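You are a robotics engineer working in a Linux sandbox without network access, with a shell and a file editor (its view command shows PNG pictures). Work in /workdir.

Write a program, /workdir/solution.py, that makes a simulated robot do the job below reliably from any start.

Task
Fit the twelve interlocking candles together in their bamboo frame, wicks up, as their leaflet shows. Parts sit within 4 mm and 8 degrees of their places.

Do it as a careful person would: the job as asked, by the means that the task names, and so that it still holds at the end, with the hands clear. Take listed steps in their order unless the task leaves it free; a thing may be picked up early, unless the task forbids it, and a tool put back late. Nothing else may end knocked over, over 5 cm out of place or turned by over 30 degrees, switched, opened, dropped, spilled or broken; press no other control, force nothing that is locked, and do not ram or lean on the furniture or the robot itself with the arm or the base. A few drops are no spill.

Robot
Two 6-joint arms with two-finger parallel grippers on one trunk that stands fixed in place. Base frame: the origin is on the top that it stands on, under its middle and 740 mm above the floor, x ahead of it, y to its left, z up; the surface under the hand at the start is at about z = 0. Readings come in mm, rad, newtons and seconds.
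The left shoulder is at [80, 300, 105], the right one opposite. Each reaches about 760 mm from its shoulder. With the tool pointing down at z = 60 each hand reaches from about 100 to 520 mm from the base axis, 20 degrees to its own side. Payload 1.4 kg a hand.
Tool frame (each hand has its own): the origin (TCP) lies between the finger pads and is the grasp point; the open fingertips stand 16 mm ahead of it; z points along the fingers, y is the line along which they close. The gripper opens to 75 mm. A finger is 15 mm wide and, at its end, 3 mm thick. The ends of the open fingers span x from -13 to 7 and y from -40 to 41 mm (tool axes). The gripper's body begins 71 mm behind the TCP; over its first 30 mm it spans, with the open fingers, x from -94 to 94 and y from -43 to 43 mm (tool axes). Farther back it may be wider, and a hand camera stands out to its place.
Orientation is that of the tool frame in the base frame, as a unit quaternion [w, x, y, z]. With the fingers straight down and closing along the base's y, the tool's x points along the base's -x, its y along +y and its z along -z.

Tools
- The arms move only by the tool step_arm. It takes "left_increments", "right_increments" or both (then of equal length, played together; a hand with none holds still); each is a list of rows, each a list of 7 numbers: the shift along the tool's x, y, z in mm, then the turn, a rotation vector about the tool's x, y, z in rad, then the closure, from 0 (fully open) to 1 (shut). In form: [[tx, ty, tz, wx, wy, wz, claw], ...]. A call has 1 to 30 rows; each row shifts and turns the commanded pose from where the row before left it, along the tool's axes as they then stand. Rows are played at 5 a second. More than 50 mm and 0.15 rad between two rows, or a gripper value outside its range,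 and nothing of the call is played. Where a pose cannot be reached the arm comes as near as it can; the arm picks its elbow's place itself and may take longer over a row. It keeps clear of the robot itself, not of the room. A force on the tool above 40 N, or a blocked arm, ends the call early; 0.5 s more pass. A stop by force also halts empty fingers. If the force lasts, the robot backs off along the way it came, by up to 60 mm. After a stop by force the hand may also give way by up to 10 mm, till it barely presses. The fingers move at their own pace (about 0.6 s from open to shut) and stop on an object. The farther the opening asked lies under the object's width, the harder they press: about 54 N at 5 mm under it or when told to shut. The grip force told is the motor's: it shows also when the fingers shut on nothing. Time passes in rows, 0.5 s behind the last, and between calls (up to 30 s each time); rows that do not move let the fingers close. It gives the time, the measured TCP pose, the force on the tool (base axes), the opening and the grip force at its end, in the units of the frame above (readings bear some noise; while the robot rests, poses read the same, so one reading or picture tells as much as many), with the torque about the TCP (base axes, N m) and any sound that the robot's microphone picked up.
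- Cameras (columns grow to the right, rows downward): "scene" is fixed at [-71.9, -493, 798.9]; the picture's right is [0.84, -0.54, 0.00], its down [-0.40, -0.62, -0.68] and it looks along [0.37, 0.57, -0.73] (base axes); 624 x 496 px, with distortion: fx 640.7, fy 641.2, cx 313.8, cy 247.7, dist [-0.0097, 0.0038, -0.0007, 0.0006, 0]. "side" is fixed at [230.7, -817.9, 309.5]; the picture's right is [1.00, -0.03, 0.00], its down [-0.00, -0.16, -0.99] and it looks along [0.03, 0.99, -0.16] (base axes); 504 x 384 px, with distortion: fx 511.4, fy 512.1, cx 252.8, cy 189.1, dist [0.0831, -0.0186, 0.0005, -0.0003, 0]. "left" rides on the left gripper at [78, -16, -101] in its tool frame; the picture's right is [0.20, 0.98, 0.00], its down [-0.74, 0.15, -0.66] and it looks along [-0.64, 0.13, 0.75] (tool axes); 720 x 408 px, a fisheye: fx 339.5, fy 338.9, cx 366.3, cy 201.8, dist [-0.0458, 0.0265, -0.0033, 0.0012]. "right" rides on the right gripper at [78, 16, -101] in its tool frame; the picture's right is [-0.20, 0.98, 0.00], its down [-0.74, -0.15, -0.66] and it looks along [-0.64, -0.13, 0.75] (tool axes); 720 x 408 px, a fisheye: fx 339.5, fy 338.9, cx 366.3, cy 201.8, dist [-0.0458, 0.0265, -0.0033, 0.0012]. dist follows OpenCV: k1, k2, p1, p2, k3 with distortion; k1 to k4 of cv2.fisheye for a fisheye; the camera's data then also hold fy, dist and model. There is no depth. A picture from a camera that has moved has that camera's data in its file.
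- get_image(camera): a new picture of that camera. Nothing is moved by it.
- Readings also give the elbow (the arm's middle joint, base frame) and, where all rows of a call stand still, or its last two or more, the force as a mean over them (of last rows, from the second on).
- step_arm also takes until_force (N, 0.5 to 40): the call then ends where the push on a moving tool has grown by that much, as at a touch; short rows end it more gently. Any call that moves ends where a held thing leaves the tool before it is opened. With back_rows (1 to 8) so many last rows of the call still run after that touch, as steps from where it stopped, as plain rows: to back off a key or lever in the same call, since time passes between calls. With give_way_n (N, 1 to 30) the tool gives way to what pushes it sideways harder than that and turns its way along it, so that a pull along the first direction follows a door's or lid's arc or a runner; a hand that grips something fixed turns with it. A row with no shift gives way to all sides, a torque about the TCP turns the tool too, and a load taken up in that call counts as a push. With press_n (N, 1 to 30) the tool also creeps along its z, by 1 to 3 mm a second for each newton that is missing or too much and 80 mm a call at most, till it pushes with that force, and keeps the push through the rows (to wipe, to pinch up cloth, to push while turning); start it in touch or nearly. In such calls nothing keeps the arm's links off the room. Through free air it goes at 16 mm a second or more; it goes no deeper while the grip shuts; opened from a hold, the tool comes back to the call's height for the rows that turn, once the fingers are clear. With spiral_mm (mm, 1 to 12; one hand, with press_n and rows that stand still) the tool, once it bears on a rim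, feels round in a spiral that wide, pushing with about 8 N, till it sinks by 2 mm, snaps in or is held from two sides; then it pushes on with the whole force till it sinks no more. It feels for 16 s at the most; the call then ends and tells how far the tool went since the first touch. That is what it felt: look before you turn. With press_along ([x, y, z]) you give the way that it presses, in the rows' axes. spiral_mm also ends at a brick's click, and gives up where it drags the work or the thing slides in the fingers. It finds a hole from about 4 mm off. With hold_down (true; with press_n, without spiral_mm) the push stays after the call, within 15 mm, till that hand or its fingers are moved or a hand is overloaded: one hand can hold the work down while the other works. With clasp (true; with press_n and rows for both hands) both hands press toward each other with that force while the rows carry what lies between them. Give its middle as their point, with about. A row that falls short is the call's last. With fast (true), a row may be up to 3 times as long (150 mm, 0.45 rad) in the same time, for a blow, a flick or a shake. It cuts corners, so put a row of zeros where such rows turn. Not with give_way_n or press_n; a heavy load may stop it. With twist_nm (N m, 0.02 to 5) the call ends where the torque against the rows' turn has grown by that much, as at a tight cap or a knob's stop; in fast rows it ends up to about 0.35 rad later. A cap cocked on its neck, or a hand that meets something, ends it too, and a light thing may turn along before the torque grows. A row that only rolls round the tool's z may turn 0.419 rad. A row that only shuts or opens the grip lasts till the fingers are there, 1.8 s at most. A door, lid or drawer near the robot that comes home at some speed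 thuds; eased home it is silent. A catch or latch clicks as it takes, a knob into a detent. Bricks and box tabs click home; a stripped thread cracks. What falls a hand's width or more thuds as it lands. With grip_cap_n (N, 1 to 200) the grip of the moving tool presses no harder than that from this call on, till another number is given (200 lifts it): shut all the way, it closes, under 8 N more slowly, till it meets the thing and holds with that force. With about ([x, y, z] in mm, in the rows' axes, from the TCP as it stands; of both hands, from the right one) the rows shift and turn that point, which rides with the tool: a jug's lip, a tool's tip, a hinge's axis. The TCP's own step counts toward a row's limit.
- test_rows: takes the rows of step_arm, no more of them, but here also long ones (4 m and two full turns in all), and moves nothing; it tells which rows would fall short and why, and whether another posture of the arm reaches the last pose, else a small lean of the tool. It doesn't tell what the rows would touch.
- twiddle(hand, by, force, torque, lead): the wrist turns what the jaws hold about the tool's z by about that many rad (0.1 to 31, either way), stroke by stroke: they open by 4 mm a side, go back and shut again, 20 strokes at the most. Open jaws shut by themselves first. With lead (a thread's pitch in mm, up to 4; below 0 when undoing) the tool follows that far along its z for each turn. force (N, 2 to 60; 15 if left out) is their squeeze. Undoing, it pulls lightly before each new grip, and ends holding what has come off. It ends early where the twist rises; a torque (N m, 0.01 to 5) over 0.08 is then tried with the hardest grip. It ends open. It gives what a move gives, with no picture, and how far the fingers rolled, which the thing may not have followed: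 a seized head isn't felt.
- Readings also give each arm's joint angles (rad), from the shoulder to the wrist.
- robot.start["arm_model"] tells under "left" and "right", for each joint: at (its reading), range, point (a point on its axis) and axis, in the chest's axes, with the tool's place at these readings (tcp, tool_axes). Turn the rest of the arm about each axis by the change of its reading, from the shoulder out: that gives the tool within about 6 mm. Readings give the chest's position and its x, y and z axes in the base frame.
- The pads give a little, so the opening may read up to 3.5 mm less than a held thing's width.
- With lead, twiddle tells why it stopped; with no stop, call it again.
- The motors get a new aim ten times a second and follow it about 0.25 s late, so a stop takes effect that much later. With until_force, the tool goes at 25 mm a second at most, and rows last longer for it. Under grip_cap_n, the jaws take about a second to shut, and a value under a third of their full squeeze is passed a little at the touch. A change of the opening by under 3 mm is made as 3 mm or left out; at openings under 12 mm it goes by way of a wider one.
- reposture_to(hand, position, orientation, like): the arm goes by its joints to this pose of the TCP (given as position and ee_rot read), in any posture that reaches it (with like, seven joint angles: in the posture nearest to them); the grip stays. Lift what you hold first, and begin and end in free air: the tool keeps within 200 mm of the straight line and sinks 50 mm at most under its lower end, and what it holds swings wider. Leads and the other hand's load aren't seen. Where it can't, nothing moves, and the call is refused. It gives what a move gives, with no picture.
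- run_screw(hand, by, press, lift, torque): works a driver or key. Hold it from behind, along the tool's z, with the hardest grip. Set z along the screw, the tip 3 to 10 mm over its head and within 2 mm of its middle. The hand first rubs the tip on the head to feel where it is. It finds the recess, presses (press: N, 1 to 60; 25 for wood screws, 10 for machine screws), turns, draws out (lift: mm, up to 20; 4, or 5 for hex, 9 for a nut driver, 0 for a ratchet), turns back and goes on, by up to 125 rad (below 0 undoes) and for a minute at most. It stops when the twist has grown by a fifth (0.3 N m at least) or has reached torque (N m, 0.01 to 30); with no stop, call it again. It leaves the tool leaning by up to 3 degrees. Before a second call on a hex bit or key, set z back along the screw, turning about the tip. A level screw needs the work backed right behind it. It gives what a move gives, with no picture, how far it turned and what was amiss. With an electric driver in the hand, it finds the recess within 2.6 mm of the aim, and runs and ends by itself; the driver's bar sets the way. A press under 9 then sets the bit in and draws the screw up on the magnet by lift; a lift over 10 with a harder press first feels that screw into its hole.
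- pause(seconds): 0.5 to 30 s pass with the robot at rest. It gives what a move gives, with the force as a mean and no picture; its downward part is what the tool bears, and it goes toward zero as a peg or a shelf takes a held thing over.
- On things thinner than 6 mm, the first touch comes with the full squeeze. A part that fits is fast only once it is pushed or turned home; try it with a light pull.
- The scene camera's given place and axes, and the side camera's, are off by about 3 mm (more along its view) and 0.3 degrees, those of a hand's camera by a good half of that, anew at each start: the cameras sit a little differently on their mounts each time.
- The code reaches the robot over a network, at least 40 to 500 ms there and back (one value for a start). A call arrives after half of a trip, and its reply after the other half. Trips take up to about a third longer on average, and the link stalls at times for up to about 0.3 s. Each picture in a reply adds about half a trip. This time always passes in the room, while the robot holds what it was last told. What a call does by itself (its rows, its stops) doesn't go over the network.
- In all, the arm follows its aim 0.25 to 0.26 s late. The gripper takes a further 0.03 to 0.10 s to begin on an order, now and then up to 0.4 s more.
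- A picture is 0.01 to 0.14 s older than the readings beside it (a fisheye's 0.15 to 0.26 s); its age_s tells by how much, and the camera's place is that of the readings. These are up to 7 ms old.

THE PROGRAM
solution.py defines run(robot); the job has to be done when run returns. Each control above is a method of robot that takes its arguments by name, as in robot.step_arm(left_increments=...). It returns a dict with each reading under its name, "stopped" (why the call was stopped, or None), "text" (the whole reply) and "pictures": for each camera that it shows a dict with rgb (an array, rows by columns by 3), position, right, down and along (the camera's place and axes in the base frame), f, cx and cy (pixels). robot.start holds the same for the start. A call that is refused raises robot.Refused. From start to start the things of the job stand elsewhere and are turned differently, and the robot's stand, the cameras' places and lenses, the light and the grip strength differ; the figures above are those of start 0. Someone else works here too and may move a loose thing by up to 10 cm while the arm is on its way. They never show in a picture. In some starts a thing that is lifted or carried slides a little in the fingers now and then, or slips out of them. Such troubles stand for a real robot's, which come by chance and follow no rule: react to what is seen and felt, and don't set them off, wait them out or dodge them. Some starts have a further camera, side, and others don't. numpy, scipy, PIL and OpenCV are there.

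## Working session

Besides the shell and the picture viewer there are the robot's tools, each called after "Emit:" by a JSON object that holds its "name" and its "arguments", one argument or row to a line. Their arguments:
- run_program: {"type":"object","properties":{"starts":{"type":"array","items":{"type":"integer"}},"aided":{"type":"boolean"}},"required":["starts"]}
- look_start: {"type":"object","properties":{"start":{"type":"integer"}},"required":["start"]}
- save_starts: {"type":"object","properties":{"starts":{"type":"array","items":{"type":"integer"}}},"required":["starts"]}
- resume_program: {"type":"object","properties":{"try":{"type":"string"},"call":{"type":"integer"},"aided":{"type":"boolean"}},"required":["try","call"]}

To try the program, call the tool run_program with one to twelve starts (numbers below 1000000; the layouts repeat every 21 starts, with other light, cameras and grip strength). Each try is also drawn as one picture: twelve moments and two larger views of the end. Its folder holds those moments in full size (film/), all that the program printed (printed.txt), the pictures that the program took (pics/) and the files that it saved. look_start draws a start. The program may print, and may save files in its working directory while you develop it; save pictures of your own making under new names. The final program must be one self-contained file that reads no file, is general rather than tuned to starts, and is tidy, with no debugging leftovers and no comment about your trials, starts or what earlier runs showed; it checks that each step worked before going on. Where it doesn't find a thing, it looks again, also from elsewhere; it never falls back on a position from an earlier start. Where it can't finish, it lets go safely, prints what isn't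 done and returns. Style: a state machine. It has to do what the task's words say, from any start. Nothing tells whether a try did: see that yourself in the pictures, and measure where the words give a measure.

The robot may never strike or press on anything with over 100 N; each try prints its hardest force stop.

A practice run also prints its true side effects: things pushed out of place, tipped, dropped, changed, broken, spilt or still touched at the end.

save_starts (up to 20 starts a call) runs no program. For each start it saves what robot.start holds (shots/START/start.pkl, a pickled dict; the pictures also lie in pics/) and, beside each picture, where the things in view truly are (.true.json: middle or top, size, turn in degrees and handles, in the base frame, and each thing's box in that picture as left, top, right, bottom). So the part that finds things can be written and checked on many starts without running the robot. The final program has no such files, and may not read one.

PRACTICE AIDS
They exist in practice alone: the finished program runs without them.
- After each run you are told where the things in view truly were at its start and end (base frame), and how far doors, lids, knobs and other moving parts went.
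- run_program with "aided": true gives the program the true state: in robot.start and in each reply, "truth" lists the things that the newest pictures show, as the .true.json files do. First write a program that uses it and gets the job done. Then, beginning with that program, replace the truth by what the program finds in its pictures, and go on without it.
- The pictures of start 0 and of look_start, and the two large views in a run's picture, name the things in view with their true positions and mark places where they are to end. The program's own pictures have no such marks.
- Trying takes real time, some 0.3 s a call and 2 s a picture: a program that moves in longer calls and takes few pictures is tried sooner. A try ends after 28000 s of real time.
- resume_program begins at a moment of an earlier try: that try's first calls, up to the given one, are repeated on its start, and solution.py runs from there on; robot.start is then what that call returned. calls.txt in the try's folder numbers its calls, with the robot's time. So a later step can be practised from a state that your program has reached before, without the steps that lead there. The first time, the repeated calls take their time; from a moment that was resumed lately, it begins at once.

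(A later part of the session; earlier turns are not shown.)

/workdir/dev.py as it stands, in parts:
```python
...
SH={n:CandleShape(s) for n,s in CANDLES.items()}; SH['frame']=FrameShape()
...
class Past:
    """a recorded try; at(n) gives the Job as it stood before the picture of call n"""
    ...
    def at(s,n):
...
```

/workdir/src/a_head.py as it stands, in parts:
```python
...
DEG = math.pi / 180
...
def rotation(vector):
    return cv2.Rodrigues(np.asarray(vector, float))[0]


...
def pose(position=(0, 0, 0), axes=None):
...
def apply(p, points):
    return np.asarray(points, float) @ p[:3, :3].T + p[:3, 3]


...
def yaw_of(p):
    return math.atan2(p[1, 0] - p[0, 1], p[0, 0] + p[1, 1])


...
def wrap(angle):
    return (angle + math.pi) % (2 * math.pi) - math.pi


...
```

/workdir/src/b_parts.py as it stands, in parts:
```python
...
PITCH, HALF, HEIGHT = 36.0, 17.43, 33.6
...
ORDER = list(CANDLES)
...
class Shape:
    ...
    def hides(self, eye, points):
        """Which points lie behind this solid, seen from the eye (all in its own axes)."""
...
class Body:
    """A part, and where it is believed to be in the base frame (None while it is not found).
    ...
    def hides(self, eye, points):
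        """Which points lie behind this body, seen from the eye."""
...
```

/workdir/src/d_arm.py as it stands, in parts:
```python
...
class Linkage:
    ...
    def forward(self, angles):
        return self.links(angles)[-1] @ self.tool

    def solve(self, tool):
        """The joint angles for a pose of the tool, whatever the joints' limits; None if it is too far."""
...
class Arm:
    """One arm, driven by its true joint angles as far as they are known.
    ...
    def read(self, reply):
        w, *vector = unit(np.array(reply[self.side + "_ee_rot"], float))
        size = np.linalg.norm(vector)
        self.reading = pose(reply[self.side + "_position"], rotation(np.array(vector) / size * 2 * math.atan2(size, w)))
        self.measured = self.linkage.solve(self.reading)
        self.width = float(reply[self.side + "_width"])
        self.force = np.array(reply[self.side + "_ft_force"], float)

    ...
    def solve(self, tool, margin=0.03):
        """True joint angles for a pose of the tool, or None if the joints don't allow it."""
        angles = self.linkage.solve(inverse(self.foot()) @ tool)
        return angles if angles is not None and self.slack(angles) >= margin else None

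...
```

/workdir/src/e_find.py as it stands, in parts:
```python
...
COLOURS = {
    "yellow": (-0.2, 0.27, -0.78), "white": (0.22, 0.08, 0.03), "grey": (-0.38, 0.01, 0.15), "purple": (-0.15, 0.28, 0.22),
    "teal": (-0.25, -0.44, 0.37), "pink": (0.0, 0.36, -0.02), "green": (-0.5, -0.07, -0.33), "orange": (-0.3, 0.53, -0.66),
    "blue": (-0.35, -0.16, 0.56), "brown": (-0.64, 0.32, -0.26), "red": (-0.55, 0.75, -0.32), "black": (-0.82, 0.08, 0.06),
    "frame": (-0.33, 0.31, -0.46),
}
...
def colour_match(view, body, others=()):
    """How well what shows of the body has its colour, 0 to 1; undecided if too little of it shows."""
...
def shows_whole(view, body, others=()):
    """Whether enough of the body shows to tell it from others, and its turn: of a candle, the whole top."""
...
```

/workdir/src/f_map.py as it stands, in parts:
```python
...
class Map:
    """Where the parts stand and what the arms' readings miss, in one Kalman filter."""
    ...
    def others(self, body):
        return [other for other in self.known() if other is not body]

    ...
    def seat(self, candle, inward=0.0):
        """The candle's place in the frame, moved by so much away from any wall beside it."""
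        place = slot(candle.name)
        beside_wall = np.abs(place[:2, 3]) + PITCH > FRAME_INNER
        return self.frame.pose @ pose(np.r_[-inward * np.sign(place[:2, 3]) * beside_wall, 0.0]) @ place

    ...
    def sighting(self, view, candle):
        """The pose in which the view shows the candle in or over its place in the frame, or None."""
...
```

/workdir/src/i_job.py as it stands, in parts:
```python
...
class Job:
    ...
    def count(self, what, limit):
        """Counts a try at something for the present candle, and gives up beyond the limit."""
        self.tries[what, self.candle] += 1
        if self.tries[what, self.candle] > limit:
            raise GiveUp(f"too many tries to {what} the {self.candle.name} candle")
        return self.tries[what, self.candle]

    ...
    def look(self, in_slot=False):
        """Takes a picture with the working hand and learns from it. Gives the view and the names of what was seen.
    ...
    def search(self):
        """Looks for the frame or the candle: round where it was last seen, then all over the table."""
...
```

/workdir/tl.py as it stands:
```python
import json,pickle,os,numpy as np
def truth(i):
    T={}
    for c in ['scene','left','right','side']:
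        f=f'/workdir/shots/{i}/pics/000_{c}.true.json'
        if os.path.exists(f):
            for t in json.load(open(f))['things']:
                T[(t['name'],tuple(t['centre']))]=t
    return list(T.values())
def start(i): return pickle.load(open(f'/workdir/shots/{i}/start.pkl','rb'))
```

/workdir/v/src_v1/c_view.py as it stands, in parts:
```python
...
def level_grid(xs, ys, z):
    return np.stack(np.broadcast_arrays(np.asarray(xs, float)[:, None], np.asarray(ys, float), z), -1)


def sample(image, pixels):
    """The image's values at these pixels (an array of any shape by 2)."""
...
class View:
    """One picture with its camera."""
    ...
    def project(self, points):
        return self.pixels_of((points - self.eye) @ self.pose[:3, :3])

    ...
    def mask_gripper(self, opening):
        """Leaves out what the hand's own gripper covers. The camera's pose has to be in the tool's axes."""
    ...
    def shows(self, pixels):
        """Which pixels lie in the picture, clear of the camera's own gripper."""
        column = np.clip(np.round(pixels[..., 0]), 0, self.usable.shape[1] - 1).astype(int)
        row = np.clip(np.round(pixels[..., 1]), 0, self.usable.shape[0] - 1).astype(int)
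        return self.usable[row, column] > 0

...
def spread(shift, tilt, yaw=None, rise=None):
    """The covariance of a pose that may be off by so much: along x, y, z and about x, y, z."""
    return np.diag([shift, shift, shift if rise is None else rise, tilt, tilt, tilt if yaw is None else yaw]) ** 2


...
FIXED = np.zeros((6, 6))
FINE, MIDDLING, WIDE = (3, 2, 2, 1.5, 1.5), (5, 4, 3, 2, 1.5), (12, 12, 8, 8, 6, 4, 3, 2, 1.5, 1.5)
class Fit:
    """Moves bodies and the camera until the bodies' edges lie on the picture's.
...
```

View /workdir/v/a.png

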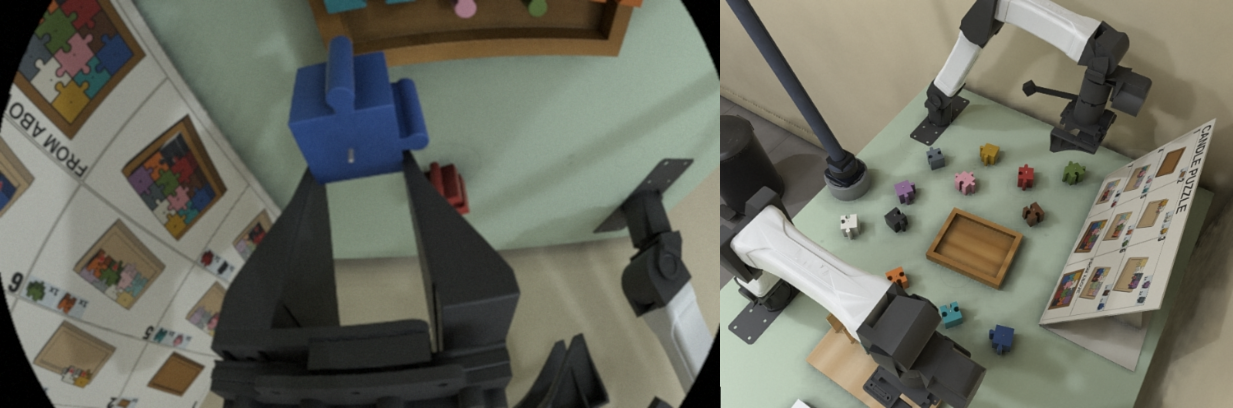

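```bash
cd /workdir && cat > t33.py <<'E'
from dev import *
P=Past(sys.argv[1]); side=sys.argv[2]; N=list(map(int,sys.argv[3:])); A=Arm(P,side); C=A.linkage.forward(A.command)
for n,(nm,k,r,t) in enumerate(P.L):
    if nm!='step_arm': continue
    for row in k.get(side+'_increments',[]):
        C=C@pose(row[:3],rotation(row[3:6]))
        if n in N: print(n,C[:3,3],A.linkage.solve(C))
    A.read(r)
    if r['stopped'] or any('reach' in a for a in r): C=A.reading
    if n in N: print('  measured',A.reading[:3,3],A.measured,r[side+'_joint angles'],r['clock'])
E
python3 t33.py 015_start39 right 192 194
```

```text
192 [ 501.99 -118.24  100.21] [ 0.38  0.83  0.73  1.49  1.27 -1.52]
192 [489.8  -80.51 100.77] [ 0.46  0.85  0.7   1.48  1.29 -1.4 ]
192 [473.98 -42.96 101.38] [ 0.55  0.87  0.66  1.46  1.3  -1.27]
192 [456.03  -8.6  102.  ] [ 0.63  0.88  0.63  1.45  1.31 -1.15]
192 [448.19   4.59 102.24] [ 0.66  0.89  0.62  1.44  1.32 -1.1 ]
192 [439.89  17.63 102.5 ] [ 0.69  0.9   0.6   1.44  1.32 -1.05]
192 [431.14  30.5  102.76] [ 0.72  0.91  0.59  1.43  1.33 -1.01]
192 [421.95  43.17 103.03] [ 0.75  0.91  0.58  1.43  1.33 -0.96]
192 [412.32  55.63 103.31] [ 0.78  0.92  0.56  1.42  1.34 -0.92]
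192 [402.27  67.85 103.59] [ 0.81  0.93  0.55  1.41  1.34 -0.87]
192 [400.8   69.58 103.63] [ 0.82  0.93  0.55  1.41  1.34 -0.86]
192 [408.65  72.28 116.6 ] [ 0.8   1.02  0.31  1.53  1.32 -0.89]
192 [408.65  72.28 116.6 ] [ 0.8   1.02  0.31  1.53  1.32 -0.89]
192 [406.42  72.18 111.23] [ 0.81  1.03  0.32  1.53  1.33 -0.88]
192 [404.72  72.08 107.24] [ 0.81  1.03  0.32  1.53  1.34 -0.87]
192 [402.99  71.93 103.28] [ 0.82  1.04  0.33  1.53  1.34 -0.86]
  measured [413.8  82.8 107.2] [ 0.81  1.04  0.32  1.47  1.34 -0.87] [0.813, 1.045, 0.0, 0.312, 1.48, 1.335, -0.874] 409.1
194 [406.16  74.98 104.2 ] [ 0.82  1.05  0.3   1.53  1.34 -0.87]
194 [397.41  66.33 102.72] [ 0.82  0.99  0.42  1.51  1.35 -0.87]
194 [392.56  61.48 101.86] [ 0.82  0.96  0.48  1.51  1.35 -0.87]
194 [394.32  58.09 114.19] [ 0.81  0.95  0.45  1.53  1.33 -0.9 ]
194 [394.32  58.09 114.19] [ 0.81  0.95  0.45  1.53  1.33 -0.9 ]
194 [393.66  59.47 109.26] [ 0.81  0.96  0.46  1.52  1.34 -0.89]
194 [393.12  60.49 105.56] [ 0.82  0.96  0.47  1.51  1.34 -0.88]
194 [392.56  61.48 101.86] [ 0.82  0.96  0.48  1.51  1.35 -0.87]
  measured [392.5  61.8 101.1] [ 0.82  0.95  0.51  1.49  1.35 -0.87] [0.819, 0.955, 0.0, 0.501, 1.491, 1.347, -0.873] 412.3
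```

```bash
cd /workdir && cat > t34.py <<'E'
# dataset: every look of runs, with fitted camera and map
from dev import *
import os
D=[]
for d in sys.argv[2:]:
    if not os.path.exists(d+'/snaps.pkl'): continue
    P=Past(d[5:])
    for n in sorted(P.snaps):
        tag=P.L[n][3]
        if tag not in ('check','inspect','approach','search'): continue
        J=P.at(n); A=J.arm; a,k=P.snaps[n].get('args',((),{})); v,seen=J.look(*a,**k)
        D.append(dict(run=d[5:],n=n,tag=tag,name=J.candle.name,lens=A.lens,cam=v.pose,width=A.width,pic=P.L[n][2]['pictures'][A.side],truth=P.L[n][2]['truth'],
             poses={b.name:b.pose for b in J.world.bodies},placed=list(J.world.placed),seen=seen))
pickle.dump(D,open(sys.argv[1],'wb')); print(len(D))
E
export OMP_NUM_THREADS=1 OPENBLAS_NUM_THREADS=1; python3 t34.py v/looks1.pkl runs/015_start2[12468] runs/014_start1[236] runs/014_start8 & python3 t34.py v/looks2.pkl runs/015_start3[0259] runs/014_start[0246]; wait
```

```text
279
313
```

```bash
cd /workdir && cat > lk.py <<'E'
from dev import *
def load(*fs): return sum((pickle.load(open('v/looks%s.pkl'%f,'rb')) for f in fs),[])
def view_of(d):
    v=View(dict(d['pic'],rgb=cv2.imdecode(d['pic']['rgb'],1))); v.pose=d['lens']; v.mask_gripper(d['width']); v.pose=d['cam']; return v
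class NoArm: pass
_M=Map([])
def map_of(d):
    for b in _M.bodies: b.pose=d['poses'][b.name]
    _M.placed=list(d['placed']); return _M
def tr(d,name): return next((x for x in d['truth'] if x['name'].startswith(name)),None)
E
cat > t35.py <<'E'
from lk import *
R=[]
for d in load(sys.argv[1]):
    if d['tag']!='approach' or d['name'] not in d['seen']: continue
    v=view_of(d); M=map_of(d); c=M.candles[d['name']]; oth=M.others(c); t=tr(d,c.name)
    k=round(wrap(t['yaw']*DEG-yaw_of(c.pose))/(math.pi/2))%4; E={}
    for nm in ORDER:
        b=Body(nm,SH[nm],c.pose); cm=colour_match(v,b)
        if nm!=c.name and cm<.03: continue
        for a in range(4):
            f=search(v,b,(a*90+np.array([-4,0,4]))*DEG,3.0,oth)
            if f:
                F=Fit(v,[f],block_diag(spread(4.0,1.5*DEG,5*DEG,4.0),FIXED),others=oth,reaches=MIDDLING); E[nm,a]=(F.support[nm],F.count[nm],cm)
    s0,n0,cm=E[c.name,k]; ev=lambda e:e[1]*(e[0]-.45)
    own=[e for key,e in E.items() if key[0]==c.name and key[1]!=k]; riv=[(key,e) for key,e in E.items() if key[0]!=c.name]
    rk,re_=max(riv,key=lambda r:ev(r[1])) if riv else (None,(0,100,0))
    R.append((ev(E[c.name,k])-max(map(ev,own)),s0-max(e[0] for e in own),ev(E[c.name,k])-ev(re_),s0-re_[0],s0,cm,shows_whole(v,c,oth),d['run'],d['n'],c.name,rk,round(re_[2],2)))
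for col in (0,2,4,5):
    R.sort(key=lambda r:r[col]); print('by',col,len(R))
    for r in R[:5]: print('  ',np.round(r[:6],2),*r[6:])
E
export OMP_NUM_THREADS=1 OPENBLAS_NUM_THREADS=1; python3 t35.py 1 > v/o1.txt & python3 t35.py 2 > v/o2.txt; wait; cat v/o1.txt v/o2.txt
```

```text
by 0 126
   [ 11.49   0.04 118.8    0.74   0.74   0.97] True 014_start16 165 green None 0
   [ 12.59   0.02 124.37   0.81   0.81   0.67] True 015_start28 214 blue None 0
   [13.45  0.07 16.36  0.09  0.87  0.72] True 015_start22 245 brown ('orange', 0) 0.18
   [14.36  0.08 14.08  0.07  0.86  0.75] True 014_start12 210 brown ('orange', 0) 0.19
   [14.42  0.07 19.64  0.1   0.9   0.85] True 015_start24 219 brown ('orange', 0) 0.14
by 2 126
   [22.42  0.1  -2.34 -0.02  0.61  0.8 ] True 014_start12 44 white ('brown', 2) 0.2
   [38.42  0.19 10.53  0.04  0.69  0.96] True 015_start21 61 white ('brown', 2) 0.03
   [52.51  0.26 11.99  0.07  0.97  0.64] True 014_start8 178 orange ('brown', 0) 0.08
   [14.36  0.08 14.08  0.07  0.86  0.75] True 014_start12 210 brown ('orange', 0) 0.19
   [28.35  0.19 16.01  0.16  0.87  0.59] True 014_start12 261 black ('purple', 2) 0.03
by 4 126
   [22.42  0.1  -2.34 -0.02  0.61  0.8 ] True 014_start12 44 white ('brown', 2) 0.2
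   [38.42  0.19 10.53  0.04  0.69  0.96] True 015_start21 61 white ('brown', 2) 0.03
   [ 22.11   0.08 111.32   0.71   0.71   0.96] True 014_start8 149 green None 0
   [ 20.14   0.06 117.91   0.73   0.73   0.94] True 014_start8 160 green None 0
   [39.98  0.16 24.69  0.11  0.73  0.71] True 015_start21 47 white ('purple', 2) 0.07
by 5 126
   [37.08  0.19 42.41  0.27  0.88  0.04] True 015_start24 270 black ('grey', 2) 0.29
   [40.83  0.21 35.13  0.24  0.87  0.08] True 014_start12 272 black ('grey', 2) 0.37
   [32.15  0.15 25.74  0.15  0.84  0.12] True 015_start28 277 black ('blue', 1) 0.05
   [33.15  0.14 43.88  0.21  0.85  0.17] True 015_start22 281 black ('blue', 0) 0.06
   [34.97  0.17 34.39  0.2   0.78  0.19] True 015_start21 256 black ('grey', 2) 0.4
by 0 114
   [ 3.7   0.02 14.36  0.08  0.78  0.69] True 014_start6 219 brown ('orange', 0) 0.09
   [ 4.62  0.04 12.17  0.1   0.76  0.47] True 015_start32 394 black ('grey', 2) 0.36
   [ 8.07  0.05 12.58  0.07  0.8   0.6 ] True 015_start32 359 brown ('orange', 0) 0.16
   [ 8.32 -0.   34.9   0.13  0.79  0.94] True 015_start32 63 grey ('black', 2) 0.12
   [ 11.7    0.11 117.33   0.88   0.88   0.86] True 015_start30 172 blue None 0
by 2 114
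   [15.    0.08  8.21  0.08  0.84  0.84] True 015_start30 192 brown ('orange', 2) 0.14
   [ 4.62  0.04 12.17  0.1   0.76  0.47] True 015_start32 394 black ('grey', 2) 0.36
   [ 8.07  0.05 12.58  0.07  0.8   0.6 ] True 015_start32 359 brown ('orange', 0) 0.16
   [12.04  0.07 13.75  0.08  0.82  0.9 ] True 014_start2 215 brown ('orange', 0) 0.12
   [ 3.7   0.02 14.36  0.08  0.78  0.69] True 014_start6 219 brown ('orange', 0) 0.09
by 4 114
   [ 28.43   0.12 112.21   0.73   0.73   0.91] True 015_start30 137 green None 0
   [34.58  0.13 20.42  0.1   0.74  0.93] True 015_start30 46 white ('purple', 2) 0.06
   [ 4.62  0.04 12.17  0.1   0.76  0.47] True 015_start32 394 black ('grey', 2) 0.36
   [ 24.05   0.07 132.06   0.77   0.77   0.93] True 015_start39 145 green None 0
   [ 40.96   0.16 116.55   0.77   0.77   0.97] True 014_start6 81 purple None 0
by 5 114
   [36.66  0.22 31.07  0.22  0.88  0.08] True 015_start39 290 black ('grey', 2) 0.34
   [23.14  0.16 22.6   0.19  0.92  0.11] True 014_start6 254 black ('grey', 2) 0.42
   [33.07  0.21 19.95  0.18  0.92  0.15] True 015_start35 266 black ('grey', 2) 0.41
   [23.79  0.13 36.1   0.2   0.82  0.15] True 015_start30 237 black ('grey', 2) 0.4
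   [19.14  0.1  22.71  0.13  0.79  0.17] True 015_start30 235 black ('blue', 0) 0.03
```

```bash
cd /workdir && cat > t36.py <<'E'
from lk import *
def wick(v,w):
    pts=apply(w,level_grid(np.arange(-6,6.1,.5),np.arange(-6,6.1,.5),HEIGHT+2)); px=v.project(pts)
    if not v.shows(px[8:17,8:17]).all(): return -1
    g=np.log(sample(v.image,px).mean(-1)+10); dog=cv2.GaussianBlur(g,(0,0),1.0)-cv2.GaussianBlur(g,(0,0),3.0)
    c=dog[5:20,5:20]; return float(c.max()-c.min())
R=[]; rng=np.random.default_rng(0)
for d in load(sys.argv[1]):
    if d['tag'] not in('check','inspect','search'): continue
    v=view_of(d); M=map_of(d)
    names=ORDER if d['tag']=='inspect' else ORDER[ORDER.index(d['name']):][:2]+ORDER[ORDER.index(d['name'])+4:][:1]
    for nm in names:
        c=M.candles[nm]; t=tr(d,nm); ft=tr(d,'bamboo')
        inside=t and ft and t['centre'][2]>28; ok=bool(inside and t['tilt']<3 and t['centre'][2]<33)
        if not t and nm in M.placed+[d['name']]: continue
        w=M.sighting(v,c); oth=M.others(c)
        if w is None: R.append(dict(run=d['run'],n=d['n'],name=nm,ok=ok,found=False,tag=d['tag'],whole=shows_whole(v,c.at(M.seat(c)),oth))); continue
        f=c.at(w); F=Fit(v,[f],block_diag(spread(.3,.3*DEG),FIXED),others=oth,reaches=(1.5,1.5))
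        pts=apply(w,c.shape.swatches); px=v.project(pts); keep=v.shows(px)
        for o in oth: keep&=~o.hides(v.eye,pts)
        R.append(dict(run=d['run'],n=d['n'],name=nm,ok=ok,found=True,tag=d['tag'],s=F.support[nm],cnt=F.count[nm],cm=colour_match(v,f,oth),wick=wick(v,w),z=w[2,3]-14,tint=sample(v.tint,px[keep]),whole=shows_whole(v,f,oth),t=t and t['tilt']))
pickle.dump(R,open('v/sight%s.pkl'%sys.argv[1],'wb'))
E
export OMP_NUM_THREADS=1 OPENBLAS_NUM_THREADS=1; python3 t36.py 1 & python3 t36.py 2; wait
cat > t37.py <<'E'
from dev import *
R=pickle.load(open('v/sight1.pkl','rb'))+pickle.load(open('v/sight2.pkl','rb'))
print('pos',sum(r['ok'] for r in R),'missed',[(r['run'][4:],r['n'],r['name'],r['whole']) for r in R if r['ok'] and not r['found'] and r['tag']=='check'], sum(r['ok'] and not r['found'] for r in R))
print('neg',sum(not r['ok'] for r in R))
for r in R:
    if not r['ok'] and r['found']: print('  FP',r['run'],r['n'],r['name'],r['t'],np.round([r['s'],r['cnt'],r['cm'],r['wick'],r['z']],2),r['whole'])
for nm in ORDER:
    Q=[r for r in R if r['ok'] and r['found'] and r['name']==nm]; p=lambda k:np.percentile([r[k] for r in Q if r[k]>=0],[0,5,50]).round(2)
    T=np.array([np.median(r['tint'],0) for r in Q if len(r['tint'])>5]); print(nm,len(Q),'s',p('s'),'cm',p('cm'),'wick',p('wick'),'tint',np.median(T,0),T.std(0),COLOURS[nm])
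E
python3 t37.py
```

```text
pos 846 missed [] 0
neg 488
  FP 015_start21 128 orange 0 [  0.53 211.     0.54   0.04   1.8 ] True
  FP 015_start21 219 brown 0 [  0.59 133.     0.14   0.17  -3.42] True
  FP 015_start22 90 white 33 [  0.55 162.     0.92   0.43   5.63] True
  FP 015_start22 194 orange 0 [  0.53 168.     0.06   0.14  -0.4 ] True
  FP 015_start22 243 brown 0 [  0.6  134.     0.54   0.2   -1.38] True
  FP 015_start22 300 yellow 90 [  0.53 118.     0.95   0.04  -1.32] True
  FP 015_start24 96 orange 0 [  0.48 104.     0.2    0.4    8.48] False
  FP 015_start24 217 brown 0 [  0.51 130.     0.09   0.41   0.08] False
  FP 015_start26 131 brown 0 [ 0.49 97.    0.06  0.32 -0.95] False
  FP 015_start26 156 orange 0 [  0.52 158.     0.22   0.27   2.17] True
  FP 015_start26 191 brown 0 [  0.55 208.     0.56   0.04   7.89] True
  FP 015_start28 180 orange 0 [ 0.5  89.    0.2   0.14  0.35] False
  FP 015_start28 255 red 0 [ 0.67 98.    0.1   0.42  1.28] False
  FP 014_start12 109 orange 0 [  0.51 162.     0.18   0.26  -1.33] True
  FP 014_start12 225 red 0 [  0.49 206.     0.06   0.23   6.92] True
  FP 014_start12 230 red 0 [  0.58 207.     0.07   0.17   6.93] True
  FP 014_start16 180 orange 0 [  0.48 195.     0.01   0.72   0.09] False
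  FP 014_start16 195 orange 0 [  0.51 189.     0.01   0.53   4.34] False
  FP 014_start16 210 orange 0 [  0.5  193.     0.01   0.59   0.86] False
  FP 014_start8 210 brown 0 [  0.58 212.     0.61   0.08   2.06] True
  FP 015_start30 62 grey 0 [ 0.51 75.    0.    0.31  0.99] False
  FP 015_start32 130 grey 6 [  0.82 177.     0.67   0.42  11.6 ] True
  FP 015_start32 137 grey 8 [  0.67 211.     0.69   0.39  10.52] True
  FP 015_start32 152 grey 4 [  0.75 170.     0.67   0.42  11.61] True
  FP 015_start32 159 grey 7 [  0.66 196.     0.73   0.33  10.75] True
  FP 015_start32 174 grey 4 [  0.77 165.     0.71   0.43  11.28] True
  FP 015_start32 181 grey 10 [  0.73 180.     0.71   0.47   9.25] True
  FP 015_start32 344 brown 0 [  0.57 172.     0.39   0.36   2.23] True
  FP 015_start32 375 red 0 [  0.5  201.     0.04   0.23   1.56] True
  FP 015_start35 100 orange 0 [  0.5  198.     0.47   0.19   0.36] True
  FP 015_start35 163 orange 0 [ 0.55 97.    0.17  0.13 -8.26] False
  FP 015_start39 220 blue 90 [  0.58 109.     0.     0.02   6.79] False
  FP 015_start39 248 brown 0 [  0.48 102.     0.07  -1.     3.24] False
  FP 015_start39 252 blue 90 [  0.52 139.     0.     0.02   0.18] True
  FP 015_start39 271 red 0 [  0.56 104.     0.05   0.07  -5.46] False
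  FP 015_start39 328 blue 90 [  0.57 127.     0.01  -1.     2.48] False
  FP 014_start0 185 orange 0 [  0.5  172.     0.1    0.33   4.51] True
  FP 014_start0 195 orange 0 [  0.52 169.     0.09   0.31   4.21] True
  FP 014_start0 200 orange 0 [  0.5  177.     0.08   0.34   3.53] True
  FP 014_start0 205 orange 0 [  0.51 173.     0.08   0.41   3.7 ] True
  FP 014_start2 61 pink 0 [ 0.52 92.    0.15  0.77  1.83] False
  FP 014_start2 230 red 0 [  0.7  111.     0.06   0.22   7.01] False
  FP 014_start2 235 red 0 [  0.6  171.     0.06   0.24   7.58] True
  FP 014_start4 60 pink 0 [  0.47 112.     0.16   0.7   -1.7 ] False
  FP 014_start4 196 orange 0 [  0.5  105.     0.22   0.16  -1.41] False
  FP 014_start4 216 orange 0 [  0.52 152.     0.24   0.23   5.55] True
  FP 014_start6 98 orange 0 [  0.53 148.     0.16   0.21  -4.61] True
  FP 014_start6 234 red 0 [  0.53 202.     0.02   0.25   0.58] True
yellow 62 s [0.72 0.77 0.88] cm [0.58 0.77 0.93] wick [0.1  0.14 0.24] tint [-0.3   0.28 -0.91] [0.16 0.02 0.08] (-0.2, 0.27, -0.78)
white 66 s [0.91 0.93 0.97] cm [0.72 0.82 0.94] wick [0.08 0.11 0.26] tint [0.19 0.08 0.04] [0.13 0.01 0.03] (0.22, 0.08, 0.03)
grey 68 s [0.68 0.71 0.81] cm [0.5  0.65 0.84] wick [0.15 0.22 0.36] tint [-0.41 -0.    0.18] [0.15 0.01 0.04] (-0.38, 0.01, 0.15)
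purple 65 s [0.71 0.8  0.9 ] cm [0.67 0.81 0.94] wick [0.06 0.13 0.29] tint [-0.18  0.3   0.24] [0.15 0.02 0.03] (-0.15, 0.28, 0.22)
teal 65 s [0.66 0.74 0.88] cm [0.67 0.73 0.88] wick [0.07 0.15 0.31] tint [-0.32 -0.49  0.41] [0.12 0.05 0.05] (-0.25, -0.44, 0.37)
pink 65 s [0.75 0.78 0.88] cm [0.67 0.75 0.93] wick [0.09 0.14 0.25] tint [0.01 0.37 0.  ] [0.13 0.02 0.03] (0.0, 0.36, -0.02)
green 95 s [0.68 0.71 0.76] cm [0.25 0.35 0.91] wick [0.19 0.29 0.42] tint [-0.52 -0.09 -0.36] [0.15 0.01 0.06] (-0.5, -0.07, -0.33)
orange 65 s [0.79 0.83 0.96] cm [0.32 0.53 0.9 ] wick [0.12 0.16 0.32] tint [-0.35  0.55 -0.73] [0.17 0.04 0.12] (-0.3, 0.53, -0.66)
blue 59 s [0.67 0.74 0.87] cm [0.51 0.54 0.75] wick [0.16 0.25 0.42] tint [-0.48 -0.2   0.66] [0.15 0.04 0.08] (-0.35, -0.16, 0.56)
brown 81 s [0.57 0.66 0.78] cm [0.21 0.25 0.8 ] wick [0.19 0.3  0.49] tint [-0.75  0.37 -0.35] [0.15 0.04 0.09] (-0.64, 0.32, -0.26)
red 71 s [0.72 0.75 0.9 ] cm [0.32 0.42 0.84] wick [0.19 0.29 0.46] tint [-0.58  0.86 -0.39] [0.14 0.12 0.08] (-0.55, 0.75, -0.32)
black 84 s [0.64 0.67 0.8 ] cm [0.08 0.1  0.31] wick [0.18 0.39 0.75] tint [-1.    0.08  0.1 ] [0.19 0.01 0.03] (-0.82, 0.08, 0.06)
```

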